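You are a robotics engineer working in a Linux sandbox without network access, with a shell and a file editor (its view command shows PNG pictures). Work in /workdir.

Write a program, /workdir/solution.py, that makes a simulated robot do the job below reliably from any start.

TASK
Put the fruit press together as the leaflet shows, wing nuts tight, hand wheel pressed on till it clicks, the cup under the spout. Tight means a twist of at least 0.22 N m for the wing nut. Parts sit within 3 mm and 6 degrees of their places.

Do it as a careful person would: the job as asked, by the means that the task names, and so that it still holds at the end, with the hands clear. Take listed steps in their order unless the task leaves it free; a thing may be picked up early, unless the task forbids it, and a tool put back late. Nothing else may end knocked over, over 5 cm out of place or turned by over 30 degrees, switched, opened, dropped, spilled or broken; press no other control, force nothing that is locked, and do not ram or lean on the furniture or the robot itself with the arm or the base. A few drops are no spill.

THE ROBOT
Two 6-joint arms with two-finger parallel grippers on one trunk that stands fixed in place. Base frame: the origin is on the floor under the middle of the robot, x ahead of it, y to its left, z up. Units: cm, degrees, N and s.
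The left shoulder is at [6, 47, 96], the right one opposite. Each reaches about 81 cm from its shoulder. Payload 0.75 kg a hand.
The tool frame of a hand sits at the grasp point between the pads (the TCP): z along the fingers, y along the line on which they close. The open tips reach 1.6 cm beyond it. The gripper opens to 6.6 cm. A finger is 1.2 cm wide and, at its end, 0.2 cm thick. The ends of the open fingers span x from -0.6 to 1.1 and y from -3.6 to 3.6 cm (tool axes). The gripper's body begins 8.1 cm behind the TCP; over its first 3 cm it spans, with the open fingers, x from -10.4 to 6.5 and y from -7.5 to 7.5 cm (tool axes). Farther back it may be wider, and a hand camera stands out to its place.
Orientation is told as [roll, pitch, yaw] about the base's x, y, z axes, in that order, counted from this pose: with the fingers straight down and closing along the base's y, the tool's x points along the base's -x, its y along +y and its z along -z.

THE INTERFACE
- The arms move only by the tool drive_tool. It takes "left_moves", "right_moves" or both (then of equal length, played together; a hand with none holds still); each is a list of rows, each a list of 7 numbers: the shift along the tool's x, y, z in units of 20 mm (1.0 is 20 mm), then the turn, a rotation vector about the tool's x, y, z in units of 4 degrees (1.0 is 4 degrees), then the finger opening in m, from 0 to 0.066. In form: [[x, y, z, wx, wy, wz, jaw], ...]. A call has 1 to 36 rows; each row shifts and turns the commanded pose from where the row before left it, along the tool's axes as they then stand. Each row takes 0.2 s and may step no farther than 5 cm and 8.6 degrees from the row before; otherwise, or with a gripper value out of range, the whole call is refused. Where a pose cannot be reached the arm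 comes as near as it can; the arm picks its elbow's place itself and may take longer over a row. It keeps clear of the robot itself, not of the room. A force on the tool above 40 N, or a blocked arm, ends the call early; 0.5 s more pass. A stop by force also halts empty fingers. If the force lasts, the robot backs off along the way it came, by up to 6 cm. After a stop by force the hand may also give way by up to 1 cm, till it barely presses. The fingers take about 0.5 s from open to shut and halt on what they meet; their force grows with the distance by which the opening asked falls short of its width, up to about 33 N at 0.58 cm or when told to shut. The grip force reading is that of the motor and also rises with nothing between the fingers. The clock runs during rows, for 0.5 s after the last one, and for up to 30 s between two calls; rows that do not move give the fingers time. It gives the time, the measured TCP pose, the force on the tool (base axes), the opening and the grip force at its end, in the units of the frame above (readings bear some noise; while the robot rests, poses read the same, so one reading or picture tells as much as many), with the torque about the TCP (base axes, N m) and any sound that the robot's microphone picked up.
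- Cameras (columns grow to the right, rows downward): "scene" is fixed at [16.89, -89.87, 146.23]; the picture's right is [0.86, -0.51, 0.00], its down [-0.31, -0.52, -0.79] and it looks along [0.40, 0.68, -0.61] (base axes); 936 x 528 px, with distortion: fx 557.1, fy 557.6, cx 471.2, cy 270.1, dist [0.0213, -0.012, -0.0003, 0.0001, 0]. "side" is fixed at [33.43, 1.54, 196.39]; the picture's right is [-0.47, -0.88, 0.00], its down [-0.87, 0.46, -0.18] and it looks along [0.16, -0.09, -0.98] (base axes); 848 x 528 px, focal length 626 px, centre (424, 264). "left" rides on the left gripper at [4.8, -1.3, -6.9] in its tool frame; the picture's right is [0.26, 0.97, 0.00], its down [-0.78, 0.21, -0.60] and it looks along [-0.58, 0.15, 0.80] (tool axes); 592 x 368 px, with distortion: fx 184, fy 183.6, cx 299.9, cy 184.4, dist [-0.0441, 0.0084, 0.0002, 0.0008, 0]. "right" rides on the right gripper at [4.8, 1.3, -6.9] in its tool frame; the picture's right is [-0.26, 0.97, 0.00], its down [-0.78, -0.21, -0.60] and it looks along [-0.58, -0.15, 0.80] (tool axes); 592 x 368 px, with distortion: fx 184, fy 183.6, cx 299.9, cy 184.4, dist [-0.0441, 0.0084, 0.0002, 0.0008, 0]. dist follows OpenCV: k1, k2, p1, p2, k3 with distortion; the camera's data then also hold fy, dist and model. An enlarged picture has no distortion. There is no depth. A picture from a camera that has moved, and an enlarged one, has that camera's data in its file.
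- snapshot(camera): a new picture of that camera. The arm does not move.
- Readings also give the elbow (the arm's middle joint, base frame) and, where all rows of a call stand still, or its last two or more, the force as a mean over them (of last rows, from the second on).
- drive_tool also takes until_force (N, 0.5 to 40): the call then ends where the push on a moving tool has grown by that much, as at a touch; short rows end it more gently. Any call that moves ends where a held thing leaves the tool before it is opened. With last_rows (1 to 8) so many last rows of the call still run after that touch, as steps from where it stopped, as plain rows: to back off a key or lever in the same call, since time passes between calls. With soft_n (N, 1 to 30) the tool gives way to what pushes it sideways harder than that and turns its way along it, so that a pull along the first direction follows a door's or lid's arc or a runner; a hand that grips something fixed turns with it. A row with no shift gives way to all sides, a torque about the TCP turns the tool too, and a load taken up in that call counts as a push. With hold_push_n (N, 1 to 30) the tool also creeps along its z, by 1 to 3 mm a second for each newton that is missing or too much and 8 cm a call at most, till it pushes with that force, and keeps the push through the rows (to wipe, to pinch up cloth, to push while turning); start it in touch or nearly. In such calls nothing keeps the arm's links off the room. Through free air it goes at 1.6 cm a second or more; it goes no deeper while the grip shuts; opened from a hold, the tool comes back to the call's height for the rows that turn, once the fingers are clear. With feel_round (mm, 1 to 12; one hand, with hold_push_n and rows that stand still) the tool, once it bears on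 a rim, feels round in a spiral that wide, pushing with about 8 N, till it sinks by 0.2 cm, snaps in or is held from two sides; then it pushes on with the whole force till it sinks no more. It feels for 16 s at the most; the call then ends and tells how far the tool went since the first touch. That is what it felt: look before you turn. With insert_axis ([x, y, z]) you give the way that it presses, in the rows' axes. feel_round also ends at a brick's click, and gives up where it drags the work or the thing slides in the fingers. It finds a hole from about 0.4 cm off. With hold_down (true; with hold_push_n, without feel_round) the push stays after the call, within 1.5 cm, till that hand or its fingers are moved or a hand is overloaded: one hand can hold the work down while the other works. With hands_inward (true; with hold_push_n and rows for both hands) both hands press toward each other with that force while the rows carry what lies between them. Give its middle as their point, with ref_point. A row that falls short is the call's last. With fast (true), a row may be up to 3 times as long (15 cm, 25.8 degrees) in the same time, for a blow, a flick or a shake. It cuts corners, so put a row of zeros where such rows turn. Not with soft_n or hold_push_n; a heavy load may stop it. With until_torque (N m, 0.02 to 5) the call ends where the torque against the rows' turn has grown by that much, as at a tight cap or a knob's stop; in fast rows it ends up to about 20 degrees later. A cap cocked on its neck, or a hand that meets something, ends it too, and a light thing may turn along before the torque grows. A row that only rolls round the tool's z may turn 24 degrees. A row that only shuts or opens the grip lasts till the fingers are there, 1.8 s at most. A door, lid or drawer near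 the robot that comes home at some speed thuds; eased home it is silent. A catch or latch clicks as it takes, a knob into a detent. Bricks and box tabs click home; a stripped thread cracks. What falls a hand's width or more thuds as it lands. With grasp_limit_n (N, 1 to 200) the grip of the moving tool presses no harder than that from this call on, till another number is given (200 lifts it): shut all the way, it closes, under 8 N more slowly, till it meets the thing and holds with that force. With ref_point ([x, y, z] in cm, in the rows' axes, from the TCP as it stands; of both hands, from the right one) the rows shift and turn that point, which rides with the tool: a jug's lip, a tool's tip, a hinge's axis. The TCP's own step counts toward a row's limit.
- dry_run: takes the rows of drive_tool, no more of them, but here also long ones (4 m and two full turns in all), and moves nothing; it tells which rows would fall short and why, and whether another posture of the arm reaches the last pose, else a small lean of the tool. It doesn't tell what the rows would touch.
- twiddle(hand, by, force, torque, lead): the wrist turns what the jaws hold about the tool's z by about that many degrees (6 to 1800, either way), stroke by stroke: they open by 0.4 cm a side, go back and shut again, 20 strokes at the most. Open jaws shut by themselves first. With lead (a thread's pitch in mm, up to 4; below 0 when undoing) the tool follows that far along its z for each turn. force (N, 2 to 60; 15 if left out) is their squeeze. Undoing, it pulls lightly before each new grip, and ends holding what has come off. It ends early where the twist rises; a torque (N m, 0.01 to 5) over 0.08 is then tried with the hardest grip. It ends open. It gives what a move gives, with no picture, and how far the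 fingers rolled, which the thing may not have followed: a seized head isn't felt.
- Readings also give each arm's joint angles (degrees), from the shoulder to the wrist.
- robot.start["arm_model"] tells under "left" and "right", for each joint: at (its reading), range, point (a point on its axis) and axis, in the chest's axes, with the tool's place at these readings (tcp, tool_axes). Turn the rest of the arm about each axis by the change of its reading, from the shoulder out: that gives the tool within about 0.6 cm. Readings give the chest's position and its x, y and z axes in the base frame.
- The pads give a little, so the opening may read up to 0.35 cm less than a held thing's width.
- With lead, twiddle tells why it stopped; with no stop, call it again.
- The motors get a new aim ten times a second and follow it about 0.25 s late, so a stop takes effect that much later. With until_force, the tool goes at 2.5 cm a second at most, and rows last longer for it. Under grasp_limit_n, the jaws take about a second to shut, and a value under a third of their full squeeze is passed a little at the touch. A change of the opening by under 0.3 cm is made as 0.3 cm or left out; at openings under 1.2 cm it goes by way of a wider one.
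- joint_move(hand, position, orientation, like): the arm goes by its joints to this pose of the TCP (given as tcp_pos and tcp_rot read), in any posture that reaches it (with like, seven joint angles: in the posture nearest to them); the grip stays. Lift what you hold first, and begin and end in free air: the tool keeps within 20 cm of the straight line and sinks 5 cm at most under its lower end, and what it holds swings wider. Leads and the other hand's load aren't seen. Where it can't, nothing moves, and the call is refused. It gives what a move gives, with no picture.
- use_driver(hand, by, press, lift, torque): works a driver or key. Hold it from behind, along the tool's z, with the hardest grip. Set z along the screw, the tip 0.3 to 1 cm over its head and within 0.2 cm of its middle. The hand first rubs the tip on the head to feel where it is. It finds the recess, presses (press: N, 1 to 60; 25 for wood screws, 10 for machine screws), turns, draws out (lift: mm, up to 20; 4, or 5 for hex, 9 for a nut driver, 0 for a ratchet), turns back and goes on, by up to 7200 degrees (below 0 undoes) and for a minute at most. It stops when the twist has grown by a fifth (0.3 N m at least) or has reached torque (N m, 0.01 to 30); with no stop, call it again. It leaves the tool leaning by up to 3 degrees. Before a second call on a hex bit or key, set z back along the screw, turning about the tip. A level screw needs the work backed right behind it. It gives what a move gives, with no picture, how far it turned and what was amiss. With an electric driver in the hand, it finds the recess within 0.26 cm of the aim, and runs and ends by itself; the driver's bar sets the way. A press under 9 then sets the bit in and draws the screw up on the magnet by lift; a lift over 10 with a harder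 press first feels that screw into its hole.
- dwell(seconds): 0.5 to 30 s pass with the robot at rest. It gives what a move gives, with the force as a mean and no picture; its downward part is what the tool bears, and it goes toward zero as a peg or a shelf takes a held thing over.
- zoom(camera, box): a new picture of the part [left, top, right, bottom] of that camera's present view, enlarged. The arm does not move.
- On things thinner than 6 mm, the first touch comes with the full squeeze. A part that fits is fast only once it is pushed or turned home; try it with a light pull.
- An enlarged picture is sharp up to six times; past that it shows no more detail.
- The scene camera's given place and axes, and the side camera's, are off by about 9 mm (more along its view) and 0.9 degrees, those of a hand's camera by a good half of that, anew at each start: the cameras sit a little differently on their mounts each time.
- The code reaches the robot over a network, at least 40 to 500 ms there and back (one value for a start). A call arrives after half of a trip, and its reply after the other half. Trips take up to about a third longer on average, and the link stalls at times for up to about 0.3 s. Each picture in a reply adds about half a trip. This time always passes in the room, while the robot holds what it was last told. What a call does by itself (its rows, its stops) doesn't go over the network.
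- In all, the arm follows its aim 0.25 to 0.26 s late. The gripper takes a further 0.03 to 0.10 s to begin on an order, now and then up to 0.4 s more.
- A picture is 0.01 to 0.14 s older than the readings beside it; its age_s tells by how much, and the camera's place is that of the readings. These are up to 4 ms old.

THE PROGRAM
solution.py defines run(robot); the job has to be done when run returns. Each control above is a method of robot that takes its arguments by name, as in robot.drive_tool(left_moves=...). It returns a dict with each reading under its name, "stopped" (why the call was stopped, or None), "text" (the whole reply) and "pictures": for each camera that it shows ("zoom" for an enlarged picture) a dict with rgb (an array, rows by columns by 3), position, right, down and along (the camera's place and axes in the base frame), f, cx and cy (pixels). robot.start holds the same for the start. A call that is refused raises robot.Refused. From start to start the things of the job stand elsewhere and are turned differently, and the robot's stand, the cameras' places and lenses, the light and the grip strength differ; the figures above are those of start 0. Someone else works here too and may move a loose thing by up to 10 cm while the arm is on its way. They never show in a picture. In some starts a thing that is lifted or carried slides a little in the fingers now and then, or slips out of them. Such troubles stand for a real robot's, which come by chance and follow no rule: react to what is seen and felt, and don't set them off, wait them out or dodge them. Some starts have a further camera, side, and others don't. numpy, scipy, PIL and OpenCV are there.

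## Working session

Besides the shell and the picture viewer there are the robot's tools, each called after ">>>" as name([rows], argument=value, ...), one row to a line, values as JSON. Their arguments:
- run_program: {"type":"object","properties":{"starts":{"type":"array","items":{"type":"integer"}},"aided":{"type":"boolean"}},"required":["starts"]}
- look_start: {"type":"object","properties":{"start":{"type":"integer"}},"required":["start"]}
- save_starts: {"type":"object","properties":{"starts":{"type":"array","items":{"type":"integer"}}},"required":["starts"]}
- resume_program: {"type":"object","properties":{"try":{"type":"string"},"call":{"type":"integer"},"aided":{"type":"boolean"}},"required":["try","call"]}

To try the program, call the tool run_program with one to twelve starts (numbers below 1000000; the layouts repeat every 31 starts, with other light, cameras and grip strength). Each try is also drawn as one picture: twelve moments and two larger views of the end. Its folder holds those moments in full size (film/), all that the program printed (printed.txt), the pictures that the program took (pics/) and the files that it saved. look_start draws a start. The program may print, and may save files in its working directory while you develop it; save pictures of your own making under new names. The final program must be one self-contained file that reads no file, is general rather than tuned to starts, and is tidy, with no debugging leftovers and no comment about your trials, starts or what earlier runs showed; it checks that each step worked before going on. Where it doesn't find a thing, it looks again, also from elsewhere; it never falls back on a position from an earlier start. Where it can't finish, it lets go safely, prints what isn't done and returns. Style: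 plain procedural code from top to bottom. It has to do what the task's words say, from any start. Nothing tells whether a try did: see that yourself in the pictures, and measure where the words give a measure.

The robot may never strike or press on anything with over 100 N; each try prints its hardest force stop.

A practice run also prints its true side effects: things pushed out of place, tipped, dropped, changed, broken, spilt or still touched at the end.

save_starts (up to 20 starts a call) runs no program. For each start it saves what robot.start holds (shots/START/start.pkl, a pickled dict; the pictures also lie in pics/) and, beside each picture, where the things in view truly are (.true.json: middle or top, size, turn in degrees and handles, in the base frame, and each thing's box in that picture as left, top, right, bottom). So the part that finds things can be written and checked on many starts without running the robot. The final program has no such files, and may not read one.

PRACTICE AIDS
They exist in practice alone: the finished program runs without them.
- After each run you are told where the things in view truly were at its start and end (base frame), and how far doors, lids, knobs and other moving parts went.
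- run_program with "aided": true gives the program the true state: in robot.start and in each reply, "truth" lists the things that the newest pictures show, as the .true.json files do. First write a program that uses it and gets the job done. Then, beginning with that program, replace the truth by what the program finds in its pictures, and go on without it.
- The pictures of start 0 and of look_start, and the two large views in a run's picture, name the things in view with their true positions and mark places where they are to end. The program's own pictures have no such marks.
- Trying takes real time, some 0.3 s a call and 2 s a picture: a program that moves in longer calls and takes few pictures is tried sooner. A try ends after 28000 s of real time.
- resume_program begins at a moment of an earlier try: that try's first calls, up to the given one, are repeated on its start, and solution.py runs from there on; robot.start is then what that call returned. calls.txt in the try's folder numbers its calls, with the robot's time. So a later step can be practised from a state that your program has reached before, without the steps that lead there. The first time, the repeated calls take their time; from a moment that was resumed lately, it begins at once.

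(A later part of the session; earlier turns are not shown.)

>>> run_program(starts=[100,81,103,78,83,75,66,73,76,77,85], aided=true)

```text
start 100: the program ran to its end; ended at 1783 s after 1035 calls; force stops 0; side effects: none; picture: runs/051_start100/film.png
truly, at the start (base frame, cm): oak stave middle [59.5, 48.8, 79.3], turned -88.0 degrees; oak stave middle [59.7, 43.6, 79.3], turned -88.0 degrees; oak stave middle [59.9, 38.4, 79.3], turned -88.0 degrees; oak stave middle [60.1, 33.2, 79.3], turned -88.0 degrees; oak stave middle [60.3, 28.0, 79.3], turned -88.0 degrees; oak stave middle [59.2, -15.3, 79.3], turned -87.0 degrees; oak stave middle [59.5, -20.5, 79.3], turned -87.0 degrees; oak stave middle [59.8, -25.7, 79.3], turned -87.0 degrees; oak stave middle [60.2, -30.9, 79.3], turned -87.0 degrees; oak stave middle [60.5, -36.0, 79.3], turned -87.0 degrees; post sleeve middle [44.7, 16.5, 77.0], turned -101.0 degrees; post sleeve middle [62.2, -41.5, 77.0], turned -171.0 degrees; strainer disc middle [49.1, 54.4, 75.5], turned 4.0 degrees; basket hoop middle [74.1, -28.8, 74.7], turned -2.0 degrees; press yoke middle [74.6, 27.0, 79.3], turned -113.0 degrees; enamel juice cup middle [50.5, -5.1, 75.9], turned -40.0 degrees
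truly, at the end (base frame, cm): oak stave middle [70.3, 6.7, 84.1], turned -69.0 degrees; oak stave middle [70.3, 3.3, 84.1], turned -108.0 degrees; oak stave middle [71.2, 44.0, 78.5], turned 0.0 degrees; oak stave middle [59.8, 33.0, 79.3], turned -83.0 degrees; oak stave middle [60.5, 27.8, 79.3], turned -83.0 degrees; oak stave middle [59.2, -15.3, 79.3], turned -87.0 degrees; oak stave middle [59.5, -20.5, 79.3], turned -87.0 degrees; oak stave middle [59.8, -25.7, 79.3], turned -87.0 degrees; oak stave middle [60.2, -30.9, 79.3], turned -87.0 degrees; oak stave middle [60.5, -36.0, 79.3], turned -87.0 degrees; post sleeve middle [44.7, 16.5, 77.0], turned -101.0 degrees; post sleeve middle [62.2, -41.5, 77.0], turned -171.0 degrees; strainer disc middle [65.1, 4.9, 81.1], turned -14.0 degrees; basket hoop middle [74.1, -28.8, 74.7], turned -2.0 degrees; press yoke middle [74.6, 27.0, 79.3], turned -113.0 degrees; enamel juice cup middle [50.5, -5.1, 75.9], turned -40.0 degrees
trying again: the stave did not go in
trying again: the stave did not go in
trying again: the stave did not go in
trying again: the stave did not go in
trying again: the stave did not go in
trying again: the stave did not go in
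trying again: the stave did not go in
giving up: the stave could not be put in its place; not done: the staves, the hoop, the left sleeve, the right sleeve, the yoke, the left wing nut, the right wing nut, the hand wheel, the cup

start 81: the program ran to its end; ended at 587 s after 283 calls; force stops 0; side effects: none; picture: runs/051_start81/film.png
truly, at the start (base frame, cm): oak stave middle [56.8, 38.5, 79.3], turned -90.0 degrees; oak stave middle [56.8, 33.3, 79.3], turned -90.0 degrees; oak stave middle [56.7, 28.1, 79.3], turned -90.0 degrees; oak stave middle [56.7, 22.9, 79.3], turned -90.0 degrees; oak stave middle [56.7, 17.7, 79.3], turned -90.0 degrees; oak stave middle [59.7, -24.2, 79.3], turned -93.0 degrees; oak stave middle [59.4, -29.4, 79.3], turned -93.0 degrees; oak stave middle [59.1, -34.5, 79.3], turned -93.0 degrees; oak stave middle [58.9, -39.7, 79.3], turned -93.0 degrees; oak stave middle [58.6, -44.9, 79.3], turned -93.0 degrees; post sleeve middle [59.6, 8.2, 77.0], turned 91.0 degrees; post sleeve middle [60.6, -12.8, 77.0], turned -161.0 degrees; strainer disc middle [44.2, 35.2, 75.5], turned -57.0 degrees; basket hoop middle [75.8, -27.0, 74.7], turned -153.0 degrees; press yoke middle [74.1, 12.7, 79.3], turned 71.0 degrees; enamel juice cup middle [49.5, 5.0, 75.9], turned 110.0 degrees
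truly, at the end (base frame, cm): oak stave middle [70.3, 1.7, 84.1], turned -72.0 degrees; oak stave middle [56.8, 33.3, 79.3], turned -90.0 degrees; oak stave middle [56.7, 28.1, 79.3], turned -90.0 degrees; oak stave middle [56.7, 22.9, 79.3], turned -90.0 degrees; oak stave middle [56.7, 17.7, 79.3], turned -90.0 degrees; oak stave middle [59.7, -24.2, 79.3], turned -93.0 degrees; oak stave middle [59.4, -29.4, 79.3], turned -93.0 degrees; oak stave middle [59.1, -34.5, 79.3], turned -93.0 degrees; oak stave middle [58.8, -39.7, 79.3], turned -93.0 degrees; oak stave middle [69.8, -2.2, 85.1], turned -108.0 degrees; post sleeve middle [59.6, 8.2, 77.0], turned 91.0 degrees; post sleeve middle [60.6, -12.8, 77.0], turned -161.0 degrees; strainer disc middle [65.1, 0.0, 81.1], turned -99.0 degrees; basket hoop middle [75.8, -27.0, 74.7], turned -153.0 degrees; press yoke middle [80.6, 19.8, 79.3], turned 72.0 degrees; enamel juice cup middle [49.5, 5.0, 75.9], turned 110.0 degrees
trying again: the stave sits askew
trying again: no arm can bring the stave to its place
trying again: the stave sits askew
trying again: no arm can bring the stave to its place
trying again: the stave sits askew
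trying again: no arm can bring the stave to its place
trying again: the stave sits askew
trying again: no arm can bring the stave to its place
trying again: the stave sits askew
trying again: no arm can bring the stave to its place
trying again: the stave sits askew
trying again: no arm can bring the stave to its place
trying again: the stave sits askew
trying again: no arm can bring the stave to its place
giving up: the stave could not be put in its place; not done: the staves, the hoop, the left sleeve, the right sleeve, the yoke, the left wing nut, the right wing nut, the hand wheel, the cup

start 103: the program ran to its end; ended at 1694 s after 960 calls; force stops 0; side effects: fp nut0 is still touched; picture: runs/051_start103/film.png
truly, at the start (base frame, cm): oak stave middle [53.3, 47.2, 79.3], turned -98.0 degrees; oak stave middle [52.5, 42.0, 79.3], turned -98.0 degrees; oak stave middle [51.8, 36.9, 79.3], turned -98.0 degrees; oak stave middle [51.1, 31.7, 79.3], turned -98.0 degrees; oak stave middle [50.4, 26.6, 79.3], turned -98.0 degrees; oak stave middle [51.6, -15.0, 79.3], turned -92.0 degrees; oak stave middle [51.5, -20.2, 79.3], turned -92.0 degrees; oak stave middle [51.3, -25.4, 79.3], turned -92.0 degrees; oak stave middle [51.1, -30.6, 79.3], turned -92.0 degrees; oak stave middle [51.0, -35.8, 79.3], turned -92.0 degrees; post sleeve middle [69.6, 23.3, 77.0], turned -103.0 degrees; post sleeve middle [67.4, 5.6, 77.0], turned -92.0 degrees; strainer disc middle [38.5, 37.5, 75.5], turned 163.0 degrees; basket hoop middle [73.6, -29.5, 74.7], turned 92.0 degrees; press yoke middle [68.2, 42.2, 79.3], turned 93.0 degrees; enamel juice cup middle [34.1, 5.5, 75.9], turned -50.0 degrees
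truly, at the end (base frame, cm): oak stave middle [55.0, -0.6, 84.1], turned -1.0 degrees; oak stave middle [55.0, 10.6, 84.1], turned -180.0 degrees; oak stave middle [60.3, 6.7, 84.1], turned 108.0 degrees; oak stave middle [60.4, 3.2, 84.1], turned -109.0 degrees; oak stave middle [58.3, 0.5, 84.1], turned -145.0 degrees; oak stave middle [51.7, 0.4, 84.1], turned -36.0 degrees; oak stave middle [49.7, 3.3, 84.1], turned -72.0 degrees; oak stave middle [49.7, 6.7, 84.1], turned 72.0 degrees; oak stave middle [51.7, 9.5, 84.1], turned -144.0 degrees; post sleeve middle [55.0, 14.9, 88.8], turned -115.0 degrees; post sleeve middle [55.0, -4.8, 88.8], turned -107.0 degrees; strainer disc middle [55.1, 4.9, 81.1], turned 177.0 degrees; basket hoop middle [55.1, 5.1, 88.2], turned 103.0 degrees; press yoke middle [55.0, 5.1, 94.9], turned 90.0 degrees; enamel juice cup middle [34.1, 5.5, 75.9], turned -50.0 degrees; wing nut middle [37.9, 47.1, 136.3], turned -92.0 degrees
trying again: the stave did not go in
trying again: the robot refused a move
trying again: the arm took another posture
trying again: the arm took another posture
trying again: the arm took another posture
trying again: the arm took another posture
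trying again: the arm took another posture
trying again: the arm took another posture
giving up: the nut could not be put in its place; not done: the left wing nut, the right wing nut, the hand wheel, the cup

start 78: the program ran to its end; ended at 1800 s after 1036 calls; force stops 1, the hardest at 40 N; side effects: none; picture: runs/051_start78/film.png
truly, at the start (base frame, cm): oak stave middle [47.6, 34.3, 79.3], turned -93.0 degrees; oak stave middle [47.3, 29.1, 79.3], turned -93.0 degrees; oak stave middle [47.0, 23.9, 79.3], turned -93.0 degrees; oak stave middle [46.7, 18.7, 79.3], turned -93.0 degrees; oak stave middle [46.4, 13.5, 79.3], turned -93.0 degrees; oak stave middle [38.5, -13.8, 79.3], turned -75.0 degrees; oak stave middle [39.9, -18.8, 79.3], turned -75.0 degrees; oak stave middle [41.3, -23.8, 79.3], turned -75.0 degrees; oak stave middle [42.7, -28.8, 79.3], turned -75.0 degrees; oak stave middle [44.0, -33.8, 79.3], turned -75.0 degrees; post sleeve middle [30.5, 14.0, 77.0], turned 2.0 degrees; post sleeve middle [37.7, 4.9, 77.0], turned -51.0 degrees; strainer disc middle [39.0, 48.3, 75.5], turned 95.0 degrees; basket hoop middle [71.1, -33.1, 74.7], turned 135.0 degrees; press yoke middle [58.1, 21.0, 79.3], turned -89.0 degrees; enamel juice cup middle [37.6, 22.9, 75.9], turned -4.0 degrees
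truly, at the end (base frame, cm): oak stave middle [50.0, 0.6, 84.1], turned -1.0 degrees; oak stave middle [46.7, -9.5, 84.1], turned -36.0 degrees; oak stave middle [44.7, -3.2, 84.1], turned 72.0 degrees; oak stave middle [44.7, -6.7, 84.1], turned -72.0 degrees; oak stave middle [46.7, -0.4, 84.1], turned -144.0 degrees; oak stave middle [55.3, -3.2, 84.1], turned -72.0 degrees; oak stave middle [55.3, -6.7, 84.1], turned 71.0 degrees; oak stave middle [53.3, -9.5, 84.1], turned -146.0 degrees; oak stave middle [50.0, -10.6, 84.1], turned 0.0 degrees; oak stave middle [53.3, -0.5, 84.1], turned 144.0 degrees; post sleeve middle [50.0, -14.8, 88.8], turned -33.0 degrees; post sleeve middle [50.0, 4.9, 88.8], turned -23.0 degrees; strainer disc middle [50.1, -5.2, 81.1], turned 84.0 degrees; basket hoop middle [49.9, -5.0, 88.2], turned 154.0 degrees; press yoke middle [50.0, -5.1, 94.9], turned -90.0 degrees; enamel juice cup middle [37.6, 22.9, 75.9], turned -4.0 degrees
trying again: the arm met something on its way
trying again: the stave sits askew
trying again: the yoke is not where it was
trying again: the robot refused a move
trying again: the robot refused a move
trying again: the robot refused a move
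trying again: the robot refused a move
trying again: the robot refused a move
trying again: the robot refused a move
trying again: the robot refused a move
giving up: the nut could not be put in its place; not done: the right wing nut, the hand wheel, the cup

start 83: the program ran to its end; ended at 2419 s after 1229 calls; force stops 1, the hardest at 40 N; side effects: none; picture: runs/051_start83/film.png
truly, at the start (base frame, cm): oak stave middle [40.6, 32.5, 79.3], turned -89.0 degrees; oak stave middle [40.7, 27.3, 79.3], turned -89.0 degrees; oak stave middle [40.7, 22.1, 79.3], turned -89.0 degrees; oak stave middle [40.8, 16.9, 79.3], turned -89.0 degrees; oak stave middle [40.9, 11.7, 79.3], turned -89.0 degrees; oak stave middle [42.3, -32.5, 79.3], turned -99.0 degrees; oak stave middle [41.5, -37.6, 79.3], turned -99.0 degrees; oak stave middle [40.7, -42.7, 79.3], turned -99.0 degrees; oak stave middle [40.0, -47.9, 79.3], turned -99.0 degrees; oak stave middle [39.2, -53.0, 79.3], turned -99.0 degrees; post sleeve middle [32.1, 17.1, 77.0], turned -142.0 degrees; post sleeve middle [61.5, -18.8, 77.0], turned -145.0 degrees; strainer disc middle [27.6, 26.8, 75.5], turned -13.0 degrees; basket hoop middle [61.2, -44.4, 74.7], turned 46.0 degrees; press yoke middle [58.7, 27.8, 79.3], turned 177.0 degrees; enamel juice cup middle [37.8, -24.5, 75.9], turned -117.0 degrees
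truly, at the end (base frame, cm): oak stave middle [45.0, -4.4, 84.1], turned 0.0 degrees; oak stave middle [41.7, -14.6, 84.1], turned -36.0 degrees; oak stave middle [39.7, -8.2, 84.1], turned 72.0 degrees; oak stave middle [39.7, -11.8, 84.1], turned -72.0 degrees; oak stave middle [41.7, -5.4, 84.1], turned -144.0 degrees; oak stave middle [48.3, -5.5, 84.1], turned -36.0 degrees; oak stave middle [50.3, -8.3, 84.1], turned 111.0 degrees; oak stave middle [48.3, -14.5, 84.1], turned -144.0 degrees; oak stave middle [45.0, -15.6, 84.1], turned -180.0 degrees; post sleeve middle [45.0, -19.8, 88.8], turned -163.0 degrees; post sleeve middle [45.0, -0.3, 88.8], turned -131.0 degrees; strainer disc middle [45.1, -10.1, 81.1], turned 71.0 degrees; basket hoop middle [45.0, -9.9, 88.2], turned 147.0 degrees; press yoke middle [45.0, -10.0, 94.9], turned 90.0 degrees; enamel juice cup middle [32.8, -10.0, 76.2], turned 151.0 degrees; wing nut middle [45.0, -19.8, 94.3], turned -168.0 degrees
trying again: the stave did not go in
trying again: the cup sits askew

start 75: the program ran to its end; ended at 651 s after 251 calls; force stops 0; side effects: none; picture: runs/051_start75/film.png
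truly, at the start (base frame, cm): oak stave middle [50.5, 38.6, 79.3], turned -89.0 degrees; oak stave middle [50.6, 33.4, 79.3], turned -89.0 degrees; oak stave middle [50.7, 28.2, 79.3], turned -89.0 degrees; oak stave middle [50.8, 23.0, 79.3], turned -89.0 degrees; oak stave middle [50.9, 17.8, 79.3], turned -89.0 degrees; oak stave middle [50.5, -23.7, 79.3], turned -99.0 degrees; oak stave middle [49.7, -28.9, 79.3], turned -99.0 degrees; oak stave middle [49.0, -34.0, 79.3], turned -99.0 degrees; oak stave middle [48.2, -39.2, 79.3], turned -99.0 degrees; oak stave middle [47.4, -44.3, 79.3], turned -99.0 degrees; post sleeve middle [43.6, 19.7, 77.0], turned 179.0 degrees; post sleeve middle [67.1, -6.5, 77.0], turned -78.0 degrees; strainer disc middle [43.3, 50.2, 75.5], turned -15.0 degrees; basket hoop middle [65.9, -30.0, 74.7], turned 9.0 degrees; press yoke middle [64.6, 30.3, 79.3], turned -99.0 degrees; enamel juice cup middle [65.8, 8.0, 75.9], turned -140.0 degrees
truly, at the end (base frame, cm): oak stave middle [50.5, 38.8, 79.3], turned -89.0 degrees; oak stave middle [50.6, 33.3, 79.3], turned -89.0 degrees; oak stave middle [50.7, 28.1, 79.3], turned -89.0 degrees; oak stave middle [50.8, 22.9, 79.3], turned -89.0 degrees; oak stave middle [50.9, 17.7, 79.3], turned -89.0 degrees; oak stave middle [50.5, -23.7, 79.3], turned -99.0 degrees; oak stave middle [49.7, -28.9, 79.3], turned -99.0 degrees; oak stave middle [48.9, -34.0, 79.3], turned -99.0 degrees; oak stave middle [48.1, -39.2, 79.3], turned -99.0 degrees; oak stave middle [60.3, 1.7, 84.1], turned -72.0 degrees; post sleeve middle [43.6, 19.7, 77.0], turned 179.0 degrees; post sleeve middle [40.0, 12.3, 77.0], turned -28.0 degrees; strainer disc middle [55.1, -0.1, 81.1], turned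 -36.0 degrees; basket hoop middle [65.9, -30.0, 74.7], turned 9.0 degrees; press yoke middle [64.6, 30.3, 79.3], turned -99.0 degrees; enamel juice cup middle [65.8, 8.0, 75.9], turned -140.0 degrees
trying again: the nut has shifted
trying again: the robot refused a move
trying again: the robot refused a move
trying again: the robot refused a move
trying again: the robot refused a move
trying again: the robot refused a move
trying again: the robot refused a move
trying again: the robot refused a move
giving up: the stave could not be put in its place; not done: the staves, the hoop, the left sleeve, the right sleeve, the yoke, the left wing nut, the right wing nut, the hand wheel, the cup

start 66: the program ran to its end; ended at 2104 s after 1191 calls; force stops 1, the hardest at 60 N; side effects: none; picture: runs/051_start66/film.png
truly, at the start (base frame, cm): oak stave middle [45.2, 34.0, 79.3], turned -87.0 degrees; oak stave middle [45.5, 28.8, 79.3], turned -87.0 degrees; oak stave middle [45.8, 23.6, 79.3], turned -87.0 degrees; oak stave middle [46.1, 18.4, 79.3], turned -87.0 degrees; oak stave middle [46.4, 13.2, 79.3], turned -87.0 degrees; oak stave middle [45.2, -27.6, 79.3], turned -95.0 degrees; oak stave middle [44.7, -32.8, 79.3], turned -95.0 degrees; oak stave middle [44.3, -38.0, 79.3], turned -95.0 degrees; oak stave middle [43.9, -43.2, 79.3], turned -95.0 degrees; oak stave middle [43.4, -48.4, 79.3], turned -95.0 degrees; post sleeve middle [35.4, -2.8, 77.0], turned -21.0 degrees; post sleeve middle [32.3, -37.7, 77.0], turned 152.0 degrees; strainer disc middle [34.2, 36.6, 75.5], turned 175.0 degrees; basket hoop middle [58.5, -34.3, 74.7], turned -177.0 degrees; press yoke middle [59.3, 13.1, 79.3], turned 106.0 degrees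; enamel juice cup middle [40.5, 4.4, 75.9], turned 172.0 degrees
truly, at the end (base frame, cm): oak stave middle [46.7, -14.6, 84.1], turned -36.0 degrees; oak stave middle [44.7, -11.7, 84.1], turned 108.0 degrees; oak stave middle [44.7, -8.2, 84.1], turned -108.0 degrees; oak stave middle [50.0, -15.6, 84.1], turned -180.0 degrees; oak stave middle [46.8, -5.5, 84.1], turned -144.0 degrees; oak stave middle [53.3, -5.5, 84.1], turned -36.0 degrees; oak stave middle [55.3, -11.7, 84.1], turned 71.0 degrees; oak stave middle [53.3, -14.6, 84.1], turned -144.0 degrees; oak stave middle [50.0, -4.4, 84.1], turned 0.0 degrees; oak stave middle [55.4, -8.2, 84.1], turned -73.0 degrees; post sleeve middle [50.0, -0.2, 88.8], turned 21.0 degrees; post sleeve middle [50.0, -19.8, 88.8], turned 169.0 degrees; strainer disc middle [50.0, -10.0, 81.1], turned 168.0 degrees; basket hoop middle [50.1, -9.9, 88.2], turned -117.0 degrees; press yoke middle [50.1, -10.0, 94.9], turned 90.0 degrees; enamel juice cup middle [37.8, -10.0, 76.2], turned 124.0 degrees
trying again: the fingers missed the stave

start 73: the program ran to its end; ended at 2455 s after 1130 calls; force stops 1, the hardest at 40 N; side effects: none; picture: runs/051_start73/film.png
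truly, at the start (base frame, cm): oak stave middle [40.4, 40.1, 79.3], turned -92.0 degrees; oak stave middle [40.3, 34.9, 79.3], turned -92.0 degrees; oak stave middle [40.1, 29.7, 79.3], turned -92.0 degrees; oak stave middle [40.0, 24.5, 79.3], turned -92.0 degrees; oak stave middle [39.8, 19.3, 79.3], turned -92.0 degrees; oak stave middle [33.6, -18.5, 79.3], turned -88.0 degrees; oak stave middle [33.8, -23.7, 79.3], turned -88.0 degrees; oak stave middle [34.0, -28.9, 79.3], turned -88.0 degrees; oak stave middle [34.1, -34.1, 79.3], turned -88.0 degrees; oak stave middle [34.3, -39.3, 79.3], turned -88.0 degrees; post sleeve middle [51.1, 46.5, 77.0], turned -143.0 degrees; post sleeve middle [51.4, -9.2, 77.0], turned 30.0 degrees; strainer disc middle [32.4, 50.5, 75.5], turned -163.0 degrees; basket hoop middle [49.1, -24.8, 74.7], turned 15.0 degrees; press yoke middle [55.0, 31.0, 79.3], turned 70.0 degrees; enamel juice cup middle [36.5, 8.8, 75.9], turned -168.0 degrees
truly, at the end (base frame, cm): oak stave middle [50.3, -1.8, 84.1], turned 72.0 degrees; oak stave middle [48.3, 4.5, 84.1], turned -37.0 degrees; oak stave middle [50.3, 1.7, 84.1], turned 108.0 degrees; oak stave middle [41.7, 4.5, 84.1], turned -145.0 degrees; oak stave middle [39.7, 1.8, 84.1], turned -108.0 degrees; oak stave middle [48.3, -4.6, 84.1], turned -144.0 degrees; oak stave middle [45.0, 5.6, 84.1], turned 0.0 degrees; oak stave middle [45.0, -5.6, 84.1], turned 0.0 degrees; oak stave middle [41.7, -4.6, 84.1], turned 144.0 degrees; oak stave middle [39.7, -1.7, 84.1], turned -72.0 degrees; post sleeve middle [44.9, 9.8, 88.8], turned 172.0 degrees; post sleeve middle [44.9, -9.8, 88.8], turned -40.0 degrees; strainer disc middle [45.0, 0.0, 81.1], turned 175.0 degrees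; basket hoop middle [45.1, 0.0, 88.2], turned 96.0 degrees; press yoke middle [45.0, 0.0, 94.9], turned 90.0 degrees; enamel juice cup middle [32.8, -0.1, 76.2], turned -115.0 degrees
trying again: the cup sits askew

start 76: the program ran to its end; ended at 1318 s after 672 calls; force stops 7, the hardest at 48 N; side effects: fp rest1 tipped; fp rest1 is still touched; fp stave7 is still touched; picture: runs/051_start76/film.png
truly, at the start (base frame, cm): oak stave middle [48.4, 32.6, 79.3], turned -105.0 degrees; oak stave middle [47.0, 27.5, 79.3], turned -105.0 degrees; oak stave middle [45.6, 22.5, 79.3], turned -105.0 degrees; oak stave middle [44.3, 17.5, 79.3], turned -105.0 degrees; oak stave middle [42.9, 12.5, 79.3], turned -105.0 degrees; oak stave middle [44.8, -32.5, 79.3], turned -84.0 degrees; oak stave middle [45.3, -37.7, 79.3], turned -84.0 degrees; oak stave middle [45.9, -42.9, 79.3], turned -84.0 degrees; oak stave middle [46.4, -48.1, 79.3], turned -84.0 degrees; oak stave middle [46.9, -53.2, 79.3], turned -84.0 degrees; post sleeve middle [40.2, -25.9, 77.0], turned 157.0 degrees; post sleeve middle [38.6, -18.8, 77.0], turned -41.0 degrees; strainer disc middle [31.2, 30.5, 75.5], turned 130.0 degrees; basket hoop middle [67.1, -38.8, 74.7], turned -21.0 degrees; press yoke middle [61.6, 15.0, 79.3], turned 82.0 degrees; enamel juice cup middle [37.8, 3.9, 75.9], turned -120.0 degrees
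truly, at the end (base frame, cm): oak stave middle [46.7, -5.4, 84.1], turned -144.0 degrees; oak stave middle [46.7, -14.5, 84.1], turned -35.0 degrees; oak stave middle [44.7, -8.2, 84.1], turned -108.0 degrees; oak stave middle [50.0, -15.6, 84.1], turned -178.0 degrees; oak stave middle [50.0, -4.4, 84.1], turned -180.0 degrees; oak stave middle [53.3, -14.6, 84.1], turned 37.0 degrees; oak stave middle [55.3, -11.7, 84.1], turned 72.0 degrees; oak stave middle [30.5, -48.1, 117.7], turned 178.0 degrees; oak stave middle [55.4, -8.3, 84.1], turned -72.0 degrees; oak stave middle [53.3, -5.5, 84.1], turned -36.0 degrees; post sleeve middle [40.2, -25.9, 77.0], turned 157.0 degrees; post sleeve middle [38.6, -18.8, 77.0], turned -41.0 degrees; strainer disc middle [50.2, -10.1, 81.1], turned 171.0 degrees; basket hoop middle [67.1, -38.8, 74.7], turned -21.0 degrees; press yoke middle [61.6, 15.0, 79.3], turned 82.0 degrees; enamel juice cup middle [37.8, 3.9, 75.9], turned -120.0 degrees
trying again: the fingers did not get round the stave
trying again: the fingers missed the stave
trying again: the arm met something on its way
trying again: the arm met something on its way
trying again: the arm met something on its way
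trying again: the arm met something on its way
trying again: the arm met something on its way
trying again: the arm met something on its way
trying again: the arm met something on its way
giving up: the stave could not be put in its place; not done: the staves, the hoop, the left sleeve, the right sleeve, the yoke, the left wing nut, the right wing nut, the hand wheel, the cup

start 77: the program ran to its end; ended at 698 s after 363 calls; force stops 0; side effects: none; picture: runs/051_start77/film.png
truly, at the start (base frame, cm): oak stave middle [45.6, 32.9, 79.3], turned -92.0 degrees; oak stave middle [45.5, 27.7, 79.3], turned -92.0 degrees; oak stave middle [45.4, 22.5, 79.3], turned -92.0 degrees; oak stave middle [45.2, 17.3, 79.3], turned -92.0 degrees; oak stave middle [45.1, 12.1, 79.3], turned -92.0 degrees; oak stave middle [39.0, -18.2, 79.3], turned -70.0 degrees; oak stave middle [40.8, -23.1, 79.3], turned -70.0 degrees; oak stave middle [42.6, -28.0, 79.3], turned -70.0 degrees; oak stave middle [44.4, -32.9, 79.3], turned -70.0 degrees; oak stave middle [46.2, -37.7, 79.3], turned -70.0 degrees; post sleeve middle [37.0, 18.2, 77.0], turned -1.0 degrees; post sleeve middle [30.7, -38.0, 77.0], turned 110.0 degrees; strainer disc middle [45.5, 48.0, 75.5], turned 176.0 degrees; basket hoop middle [72.7, -33.0, 74.7], turned -23.0 degrees; press yoke middle [60.0, 22.3, 79.3], turned -66.0 degrees; enamel juice cup middle [35.1, 7.2, 75.9], turned 71.0 degrees
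truly, at the end (base frame, cm): oak stave middle [45.6, 32.9, 79.3], turned -92.0 degrees; oak stave middle [45.4, 27.7, 79.3], turned -92.0 degrees; oak stave middle [45.3, 22.5, 79.3], turned -92.0 degrees; oak stave middle [45.1, 17.3, 79.3], turned -92.0 degrees; oak stave middle [50.0, -10.6, 84.1], turned 180.0 degrees; oak stave middle [55.3, -6.7, 84.1], turned 72.0 degrees; oak stave middle [55.3, -3.2, 84.1], turned 109.0 degrees; oak stave middle [53.3, -0.5, 84.1], turned -36.0 degrees; oak stave middle [53.3, -9.5, 84.1], turned -144.0 degrees; oak stave middle [50.0, 0.6, 84.1], turned -179.0 degrees; post sleeve middle [37.0, 18.2, 77.0], turned -1.0 degrees; post sleeve middle [30.7, -38.0, 77.0], turned 110.0 degrees; strainer disc middle [50.1, -5.2, 81.1], turned 142.0 degrees; basket hoop middle [72.7, -33.0, 74.7], turned -23.0 degrees; press yoke middle [60.0, 22.3, 79.3], turned -66.0 degrees; enamel juice cup middle [35.1, 7.2, 75.9], turned 71.0 degrees
trying again: the robot refused a move
trying again: the robot refused a move
trying again: the robot refused a move
trying again: the robot refused a move
trying again: the robot refused a move
trying again: the robot refused a move
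trying again: the robot refused a move
giving up: the stave could not be put in its place; not done: the staves, the hoop, the left sleeve, the right sleeve, the yoke, the left wing nut, the right wing nut, the hand wheel, the cup

start 85: the program ran to its end; ended at 194 s after 88 calls; force stops 0; side effects: none; picture: runs/051_start85/film.png
truly, at the start (base frame, cm): oak stave middle [45.1, 37.3, 79.3], turned -83.0 degrees; oak stave middle [45.7, 32.1, 79.3], turned -83.0 degrees; oak stave middle [46.3, 26.9, 79.3], turned -83.0 degrees; oak stave middle [46.9, 21.8, 79.3], turned -83.0 degrees; oak stave middle [47.5, 16.6, 79.3], turned -83.0 degrees; oak stave middle [45.6, -25.5, 79.3], turned -91.0 degrees; oak stave middle [45.5, -30.7, 79.3], turned -91.0 degrees; oak stave middle [45.5, -35.9, 79.3], turned -91.0 degrees; oak stave middle [45.4, -41.1, 79.3], turned -91.0 degrees; oak stave middle [45.4, -46.3, 79.3], turned -91.0 degrees; post sleeve middle [34.2, 27.3, 77.0], turned -96.0 degrees; post sleeve middle [58.3, -20.3, 77.0], turned 105.0 degrees; strainer disc middle [65.2, 32.1, 75.5], turned -97.0 degrees; basket hoop middle [64.3, -45.2, 74.7], turned 150.0 degrees; press yoke middle [60.2, 5.6, 79.3], turned -102.0 degrees; enamel juice cup middle [32.9, 0.1, 75.9], turned -1.0 degrees
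truly, at the end (base frame, cm): oak stave middle [45.1, 37.3, 79.3], turned -83.0 degrees; oak stave middle [45.7, 32.1, 79.3], turned -83.0 degrees; oak stave middle [46.3, 26.9, 79.3], turned -83.0 degrees; oak stave middle [46.9, 21.8, 79.3], turned -83.0 degrees; oak stave middle [47.5, 16.6, 79.3], turned -83.0 degrees; oak stave middle [45.6, -25.5, 79.3], turned -91.0 degrees; oak stave middle [45.5, -30.7, 79.3], turned -91.0 degrees; oak stave middle [45.5, -35.9, 79.3], turned -91.0 degrees; oak stave middle [45.4, -41.1, 79.3], turned -91.0 degrees; oak stave middle [45.4, -46.3, 79.3], turned -91.0 degrees; post sleeve middle [34.2, 27.3, 77.0], turned -96.0 degrees; post sleeve middle [58.3, -20.3, 77.0], turned 105.0 degrees; strainer disc middle [79.3, 30.2, 75.5], turned -98.0 degrees; basket hoop middle [64.3, -45.2, 74.7], turned 150.0 degrees; press yoke middle [60.2, 5.6, 79.3], turned -102.0 degrees; enamel juice cup middle [32.9, 0.1, 75.9], turned -1.0 degrees
trying again: the strainer is not where it was
trying again: the strainer slipped out of the fingers
trying again: no arm can bring the strainer to its place
trying again: no arm can bring the strainer to its place
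trying again: no arm can bring the strainer to its place
trying again: no arm can bring the strainer to its place
trying again: no arm can bring the strainer to its place
giving up: the strainer could not be put in its place; not done: the strainer, the staves, the hoop, the left sleeve, the right sleeve, the yoke, the left wing nut, the right wing nut, the hand wheel, the cup
```

```bash
cd /workdir/runs; for s in 103 78 75 77; do echo "== $s"; grep -n -B6 -A3 "REFUSED" 051_start$s/log.txt | head -24 | cut -c1-260; done; cat ../dev/lg.py ../dev/rd.sh ../dev/jq.py
```

```text
== 103
256-[915]   nut pose [45.88 16.58 74.83] lean 90 roll -0 yaw 146
257-[919]   held 3.5 [-0.1  -0.45 -0.09  0.65  0.33 -0.63]
258-[925]   seat look True left doubt [-0.03  0.01  0.03] 
259-[930]   seat look True left doubt [-0.02  0.    0.03] 
260-[932]   peck True [-0.07  0.03 -0.16]
261-[933]   lower True [-0.06  0.02 -0.17] [-4.4, 4.6, 4.3]
262:[933] REFUSED drive_tool row 19 steps farther than a row can; nothing moved
263-[933] SAY trying again: the robot refused a move
264-[933]   PUT ASIDE
265-[936] TEXT drive_tool None left hand out of reach, approached as far as the arm can: row 32 (row 32: the arm can't take that pose from this posture; short by 1.7 cm and 0.0 degrees)
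--
274-[950] SAY trying again: the arm took another posture
275-[950]   PUT ASIDE
276-[953] SAY trying again: the arm took another posture
277-[953] SAY giving up: the nut could not be put in its place; not done: the left wing nut, the right wing nut, the hand wheel, the cup
278-[953]   PUT ASIDE
279-[958] TEXT drive_tool None left hand out of reach, approached as far as the arm can: row 3 (row 3: the arm is stretched; short by 2.3 cm and 1.0 degrees)
280:[958] REFUSED drive_tool row 1 steps farther than a row can; nothing moved
281-[958] END real 2922 cpu 347
== 78
289-[1001]   seat look True right doubt [-0.2  -0.05 -0.09] 
290-[1005]   lower True [-0.11 -0.06  0.18] [-4.3, 0.5, 5.5]
291-[1012]   nut pose [ 53.77 -44.16  74.84] lean 90 roll 20 yaw 100
292-[1012]   inspect nut [  3.61 -39.24   0.84] lean 90.0 
293-[1014] MOVE nut right 90w cost 4.8 [ 53.75 -44.14] direct idx 17 open 4.6 4.6
294-[1016] TEXT drive_tool None right hand out of reach, approached as far as the arm can: row 9 (row 9: the arm can't take that pose from this posture; short by 2.6 cm and 6.0 degrees)
295:[1016] REFUSED drive_tool row 1 steps farther than a row can; nothing moved
296-[1016] SAY trying again: the robot refused a move
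297-[1018] MOVE nut right 90w cost 4.8 [ 53.75 -44.14] direct idx 17 open 4.6 4.6
298:[1018] REFUSED drive_tool row 1 steps farther than a row can; nothing moved
299-[1018] SAY trying again: the robot refused a move
300-[1020] MOVE nut right 90w cost 4.8 [ 53.75 -44.14] direct idx 17 open 4.6 4.6
301:[1020] REFUSED drive_tool row 1 steps farther than a row can; nothing moved
302-[1020] SAY trying again: the robot refused a move
303-[1022] MOVE nut right 90w cost 4.8 [ 53.75 -44.14] direct idx 17 open 4.6 4.6
304:[1022] REFUSED drive_tool row 1 steps farther than a row can; nothing moved
305-[1022] SAY trying again: the robot refused a move
306-[1024] MOVE nut right 90w cost 4.8 [ 53.75 -44.14] direct idx 17 open 4.6 4.6
307:[1024] REFUSED drive_tool row 1 steps farther than a row can; nothing moved
308-[1024] SAY trying again: the robot refused a move
309-[1026] MOVE nut right 90w cost 4.8 [ 53.75 -44.14] direct idx 17 open 4.6 4.6
310:[1026] REFUSED drive_tool row 1 steps farther than a row can; nothing moved
311-[1026] SAY trying again: the robot refused a move
312-[1028] MOVE nut right 90w cost 4.8 [ 53.75 -44.14] direct idx 17 open 4.6 4.6
== 75
95-[183] == CHECKPOINT 4 install real 1057 cpu 202 mem 337
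96-[185] MOVE stave left 58w cost 9.3 [49.78 38.64] direct idx 73 open 4.0 4.0
97-[197]   held 2.69 [ 0.06 -0.03 -0.01  0.02 -0.2   0.02]
98-[203]   seat look True left doubt [-0.09 -0.31  0.  ] err[0.13 0.1  0.09] tilt 8/8
99-[208]   seat look True scene left doubt [-0.07 -0.05  0.07] err[ 0.06  0.06 -0.19] tilt 8/8
100-[209] TEXT drive_tool None right hand out of reach, approached as far as the arm can: row 12 (row 12: the arm can't take that pose from this posture; short by 2.1 cm and 4.0 degrees)
101:[209] REFUSED drive_tool row 1 steps farther than a row can; nothing moved
102-[209] SAY trying again: the robot refused a move
103-[209]   PUT ASIDE
104-[214]   seat look True left doubt [-0.24 -0.06 -0.11] err[ 0.06  0.06 -0.08] tilt 0/1
105-[221]   seat look True scene left side doubt [-0.02 -0.03  0.02] err[ 0.03 -0.03 -0.06] tilt 0/1
106-[224]   peck True [ 0.19 -0.12 -1.13]
107-[226]   lower True [-0.03  0.01  0.04] [-5.0, 2.9, 7.1]
108-[232] MOVE stave left 58w cost 9.3 [49.79 38.64] direct idx 73 open 4.0 4.0
109:[232] REFUSED drive_tool row 1 steps farther than a row can; nothing moved
110-[232] SAY trying again: the robot refused a move
111-[234] MOVE stave left 58w cost 9.3 [49.79 38.64] direct idx 73 open 4.0 4.0
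112:[234] REFUSED drive_tool row 1 steps farther than a row can; nothing moved
113-[234] SAY trying again: the robot refused a move
114-[236] MOVE stave left 58w cost 9.3 [49.79 38.64] direct idx 73 open 4.0 4.0
115:[236] REFUSED drive_tool row 1 steps farther than a row can; nothing moved
116-[236] SAY trying again: the robot refused a move
117-[238] MOVE stave left 58w cost 9.3 [49.79 38.64] direct idx 73 open 4.0 4.0
118:[238] REFUSED drive_tool row 1 steps farther than a row can; nothing moved
== 77
136-[328]   peck True [-0.05 -0.03 -1.67]
137-[330]   lower True [-0.14 -0.06 -0.05] [0.0, 0.1, 6.9]
138-[337]   inspect stave [-0.04 -5.53  5.54] lean 0.6 err[ 0.    0.06 -0.06] tilt 0/1
139-[337] == CHECKPOINT 9 install real 1271 cpu 170 mem 335
140-[339] MOVE stave left 90w cost 7.5 [45.45 27.89] direct idx 13 open 4.2 3.3
141-[343] TEXT drive_tool None left hand out of reach, approached as far as the arm can: row 9 (row 9: the arm can't take that pose from this posture; short by 2.1 cm and 2.0 degrees)
142:[343] REFUSED drive_tool row 1 steps farther than a row can; nothing moved
143-[343] SAY trying again: the robot refused a move
144-[345] MOVE stave left 90w cost 7.5 [45.45 27.89] direct idx 13 open 4.2 3.3
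145:[345] REFUSED drive_tool row 1 steps farther than a row can; nothing moved
146-[345] SAY trying again: the robot refused a move
147-[347] MOVE stave left 90w cost 7.5 [45.45 27.89] direct idx 13 open 4.2 3.3
148:[347] REFUSED drive_tool row 1 steps farther than a row can; nothing moved
149-[347] SAY trying again: the robot refused a move
150-[349] MOVE stave left 90w cost 7.5 [45.45 27.89] direct idx 13 open 4.2 3.3
151:[349] REFUSED drive_tool row 1 steps farther than a row can; nothing moved
152-[349] SAY trying again: the robot refused a move
153-[351] MOVE stave left 90w cost 7.5 [45.45 27.89] direct idx 13 open 4.2 3.3
154:[351] REFUSED drive_tool row 1 steps farther than a row can; nothing moved
155-[351] SAY trying again: the robot refused a move
156-[353] MOVE stave left 90w cost 7.5 [45.45 27.89] direct idx 13 open 4.2 3.3
157:[353] REFUSED drive_tool row 1 steps farther than a row can; nothing moved
158-[353] SAY trying again: the robot refused a move
159-[355] MOVE stave left 90w cost 7.5 [45.45 27.89] direct idx 13 open 4.2 3.3
# usage: lg.py run from to [maxchars]  : condensed log between call numbers
import sys,glob,re
d=sorted(glob.glob('/workdir/runs/*'+sys.argv[1]))[-1];a,b=(int(sys.argv[2]),int(sys.argv[3])) if len(sys.argv)>3 else (0,99999)
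brief=len(sys.argv)<=3;out=[];last=None
for l in open(d+'/log.txt').read().split('\n'):
    m=re.match(r'\[(\d+)\]',l)
    if not m: 
        if l.strip(): out.append(l[:200])
        continue
    if not a<=int(m[1])<=b or ' search ' in l and 'S' not in sys.argv: continue
    if brief and not re.search('SAY|MOVE|LOSE|LOCATE|TEXT|REFUSED|END|Trace|ASIDE',l): continue
    l=re.sub(r'\(the readings are.*|; the commanded pose.*| open [\d. ]+$|trying again: ','',l);l=re.sub(r'\[ +','[',re.sub(' +',' ',l))
    if l==last: continue
    last=l;out.append(l[:190])
print(d,*out,sep='\n')
#!/bin/bash
# usage: rd.sh run from to
d=$(ls -d /workdir/runs/*$1 | tail -1); awk -v a=$2 -v b=$3 '$1>=a && $1<=b' $d/readings.txt | tr -d ',' | cut -c1-190
# usage: jq.py run from to : joint angles of logged readings
from rv import *
import re
r=load_rec(recs(sys.argv[1])[0],False);d=sorted(glob.glob('/workdir/runs/*'+sys.argv[1]))[-1];last={}
for l in open(d+'/readings.txt'):
    n=int(l.split()[0]);h=l.split()[3];v=[eval(x) for x in re.findall(r'\[[^\]]*\]',l)[:4]];arm=world.arms[h=='l']
    T=pose(turns(2,v[1][2])@turns(1,v[1][1])@turns(0,v[1][0])@FINGERS_DOWN,v[0]);q=last[h]=backward(arm,T,last.get(h,NEUTRAL))
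    if int(sys.argv[2])<=n<=int(sys.argv[3]): builtins.print(n,l.split()[2][:20],h,q.round(1),v[2],'STOP'*('stopped' in l))
```

```bash
cd /workdir/dev; python jq.py 051_start77 335 346; ./rd.sh 051_start77 338 344; sed -n '338,346p' ../runs/051_start77/calls.txt | cut -c1-600; python jq.py 051_start75 205 211;  python jq.py 051_start78 1010 1018; python jq.py 051_start103 928 960
```

```text
340 glide<travel<park<ca r [ 52.3  27.5  88.1 -44.1  48.9  83.6] [0.1, 0.4, -3.1] 
341 sweep<travel<park<ca r [  0.8 -39.  108.4  -0.9  70.6   0.8] [3.6, 1.6, 3.5] 
342 set_jaws<grasp<carry l [  0.3 -41.  110.8  -0.3  70.2  -0.1] [2.1, -0.7, 1.8] 
343 sweep<travel<near<gr l [-19.9  -7.2 123.4 -35.6   0.9  18.8] [0.0, 1.3, 2.3] 
340 643.5 glide<travel<park<carry<install r [46.9 -11.23 91.48] [2.1 -39.4 -6.7] F [0.1 0.4 -3.1] [0.03 -0.02 0.03] 2.37 
341 647.9 sweep<travel<park<carry<install r [32.68 -46.94 118.31] [-0.5 -40.0 0.2] F [3.6 1.6 3.5] [-0.03 -0.07 -0.06] 2.37 
342 649.1 set_jaws<grasp<carry<install<fill_pockets l [31.8 47.03 117.63] [-0.5 -40.0 0.6] F [2.1 -0.7 1.8] [-0.07 -0.05 0.03] 4.18 
343 651.9 sweep<travel<near<grasp<carry<install l [49.98 30.85 104.19] [-30.0 -58.4 13.6] F [0.0 1.3 2.3] [-0.03 0.09 -0.04] 4.18 
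338 634.8 s snapshot
339 634.9 s snapshot
340 643.5 s drive_tool
341 647.9 s drive_tool
342 649.1 s drive_tool
343 651.9 s drive_tool
344 652.2 s snapshot
345 652.4 s snapshot
346 660.5 s snapshot
205 run_up<settle<thread l [ -52.9   58.5   41.8 -123.3  -39.   119.1] [1.9, -1.6, 1.7] 
206 rest<take_aim<thread l [ -52.9   58.5   42.1 -123.7  -39.2  119.6] [-3.1, 3.8, -1.3] 
209 sweep<travel<watch<t r [   7.6    9.6   81.8  130.4   -1.1 -174.5] [-5.5, -2.8, 0.4] 
210 draw_out<put_aside<t l [ -52.9   57.6   41.2 -125.8  -41.   122. ] [-0.3, 0.0, -3.8] 
211 glide<travel<near<de l [ -55.5   56.6   40.7 -126.2  -44.5  122. ] [0.4, 0.2, -3.5] 
1015 set_jaws<grasp<carry r [  0.1  26.2 130.9 -18.2 -24.6   7.3] [1.4, -0.7, -0.6] 
1016 sweep<travel<near<gr r [  0.3  12.4 124.1 -44.1  -0.7  36.2] [-3.8, -0.1, 2.3] 
928 run_up<settle<thread l [-48.4  32.7  71.5  49.2  61.   96.5] [1.9, -0.6, 2.5] 
929 rest<take_aim<thread l [-48.4  32.6  71.5  49.1  61.1  96.7] [2.1, -3.4, -1.0] 
931 run_up<settle<thread l [-48.3  32.3  72.6  49.2  60.2  96. ] [0.2, 0.3, 1.0] 
932 run_up<peck<thread_i l [-48.3  32.5  73.5  50.6  59.   94.8] [-0.3, -2.2, 8.7] 
933 glide<lower<thread_i l [-48.3  32.4  73.6  50.5  59.   94.8] [-4.4, 4.6, 4.3] 
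934 draw_out<put_aside<t l [-48.1  31.5  72.3  49.   60.5  97.3] [1.0, -0.3, -3.2] 
935 glide<travel<near<de l [-48.1  30.8  71.8  48.8  61.5  98.3] [0.4, -1.1, -4.1] 
936 sweep<travel<near<de l [-15.5 -13.9 146.5  22.1   2.  -25. ] [0.8, 0.1, 1.3] 
937 sweep<travel<near<de l [-15.1 -13.6 145.9 -13.9   2.   11.4] [1.4, 1.0, 1.7] 
938 sweep<travel<near<de l [-15.7 -14.  145.9  15.5   2.4 -18.6] [-0.5, -0.1, 1.4] 
939 sweep<travel<near<de l [-14.7 -13.9 146.  -14.2   2.2  11.4] [0.2, 1.1, 1.6] 
940 sweep<travel<near<de l [-15.9 -14.2 145.8   8.5   2.7 -11.5] [-0.6, -1.6, 1.3] 
941 sweep<travel<near<de l [-14.8 -13.5 145.7 -11.2   2.1   8.9] [0.6, 0.1, 3.1] 
942 sweep<travel<near<de l [-15.9 -13.4 145.4   4.8   2.5  -7.8] [-0.5, -0.9, 2.7] 
943 sweep<travel<near<de l [-15.1 -13.4 145.7  -6.7   1.9   4.3] [1.7, -0.2, 1.1] 
944 sweep<travel<near<de l [-15.1 -13.7 146.   -4.1   2.1   1.5] [0.4, -0.2, 2.1] 
945 sweep<travel<near<de l [-15.  -14.  146.1   4.6   2.2  -7.2] [0.3, 0.5, 1.6] 
946 sweep<travel<near<de l [-15.4 -13.4 145.8   6.1   2.1  -8.7] [0.2, 0.2, 1.5] 
947 sweep<travel<near<de l [-14.6 -13.7 146.3  -4.5   1.6   2.2] [-0.2, -0.8, 1.5] 
948 sweep<travel<near<de l [-15.8 -14.  145.9   0.5   2.2  -3.4] [0.8, 0.2, 1.4] 
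949 sweep<travel<near<de l [-15.  -13.4 145.8   3.9   1.8  -6.4] [1.9, 0.1, 2.1] 
950 sweep<travel<near<de l [-14.9 -13.6 146.   -0.9   1.8  -1.8] [-0.2, 0.3, 1.9] 
951 sweep<travel<near<de l [-15.4 -14.1 146.1  -2.3   2.3  -0.2] [0.3, 0.3, 2.0] 
952 sweep<travel<near<de l [-15.1 -13.7 145.7   5.6   2.3  -8.2] [0.3, 0.7, 1.5] 
953 sweep<travel<near<de l [-15.1 -13.2 145.8   0.5   1.9  -3.1] [0.3, 0.4, 2.2] 
954 sweep<travel<near<de l [-14.8 -14.  146.    4.2   2.4  -6.8] [0.4, 0.3, 2.9] 
955 sweep<travel<near<de l [-15.  -13.7 145.8  -9.2   2.2   6.9] [0.3, -0.2, 1.5] 
956 sweep<travel<near<de l [-15.5 -13.8 145.6   6.7   2.5  -9.7] [-0.3, -0.5, 1.6] 
957 sweep<travel<park<ru l [  3.4 -24.1  74.4  -5.1  90.6   2.5] [0.2, -1.1, -3.0] 
958 sweep<travel<park<ru l [  5.    0.4  23.8  -8.5 117.4  -0.5] [-1.1, -0.3, -3.3] 
```

```bash
cd /workdir/dev; sed -n '262,281p' ../runs/051_start103/log.txt | cut -c1-330; ./rd.sh 051_start103 935 942; grep -h "out of reach" ../runs/04[6-9]*/log.txt ../runs/05*/log.txt | sed 's/.*(row [0-9]*: //; s/;.*//' | sort | uniq -c; grep -c "from this posture" ../runs/04[6-9]*/log.txt ../runs/05*/log.txt | grep -v ":0"
```

```text
[933] REFUSED drive_tool row 19 steps farther than a row can; nothing moved
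[933] SAY trying again: the robot refused a move
[933]   PUT ASIDE
[936] TEXT drive_tool None left hand out of reach, approached as far as the arm can: row 32 (row 32: the arm can't take that pose from this posture; short by 1.7 cm and 0.0 degrees)
[938] SAY trying again: the arm took another posture
[938]   PUT ASIDE
[941] SAY trying again: the arm took another posture
[941]   PUT ASIDE
[944] SAY trying again: the arm took another posture
[944]   PUT ASIDE
[947] SAY trying again: the arm took another posture
[947]   PUT ASIDE
[950] SAY trying again: the arm took another posture
[950]   PUT ASIDE
[953] SAY trying again: the arm took another posture
[953] SAY giving up: the nut could not be put in its place; not done: the left wing nut, the right wing nut, the hand wheel, the cup
[953]   PUT ASIDE
[958] TEXT drive_tool None left hand out of reach, approached as far as the arm can: row 3 (row 3: the arm is stretched; short by 2.3 cm and 1.0 degrees)
[958] REFUSED drive_tool row 1 steps farther than a row can; nothing moved
[958] END real 2922 cpu 347
935 1635.2 glide<travel<near<deliver<put_aside l [53.55 13.73 98.84] [0.8 48.0 -164.3] F [0.4 -1.1 -4.1] [-0.01 -0.06 -0.02] 3.5 
936 1642.3 sweep<travel<near<deliver<put_aside l [39.7 37.91 92.27] [-2.2 -45.5 -11.4] F [0.8 0.1 1.3] [0.06 0.09 0.0] 3.5 
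937 1645.2 sweep<travel<near<deliver<put_aside l [39.96 37.66 92.45] [-3.0 -45.7 -11.6] F [1.4 1.0 1.7] [-0.01 0.1 -0.02] 3.5 
938 1647.5 sweep<travel<near<deliver<put_aside l [39.9 37.72 92.58] [-2.5 -45.7 -11.3] F [-0.5 -0.1 1.4] [0.05 0.04 0.05] 3.5 
939 1650.2 sweep<travel<near<deliver<put_aside l [39.94 37.91 92.52] [-3.4 -45.7 -10.7] F [0.2 1.1 1.6] [0.0 0.06 -0.02] 3.5 
940 1652.4 sweep<travel<near<deliver<put_aside l [39.83 37.5 92.72] [-2.7 -45.7 -11.6] F [-0.6 -1.6 1.3] [0.04 0.08 0.04] 3.5 
941 1654.8 sweep<travel<near<deliver<put_aside l [40.09 37.89 92.48] [-2.8 -45.7 -11.4] F [0.6 0.1 3.1] [-0.01 0.05 -0.02] 3.5 
942 1657.1 sweep<travel<near<deliver<put_aside l [40.07 37.41 92.54] [-2.9 -45.5 -11.5] F [-0.5 -0.9 2.7] [0.02 0.11 0.0] 3.5 
      9 the arm can't take that pose from this posture
      1 the arm is stretched
      1 the arm would meet the robot's body
../runs/048_start34/log.txt:1
../runs/048_start37/log.txt:3
../runs/051_start103/log.txt:1
../runs/051_start66/log.txt:1
../runs/051_start75/log.txt:1
../runs/051_start77/log.txt:1
../runs/051_start78/log.txt:1
```

```bash
cd /workdir/dev; grep -h "REFUSED" ../runs/0[45]*/log.txt | sed 's/^\[[0-9]*\] //; s/row [0-9]*/row N/' | sort | uniq -c
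```

```text
     41 REFUSED drive_tool row N steps farther than a row can; nothing moved
     78 REFUSED joint_move it found no way there; nothing moved
```

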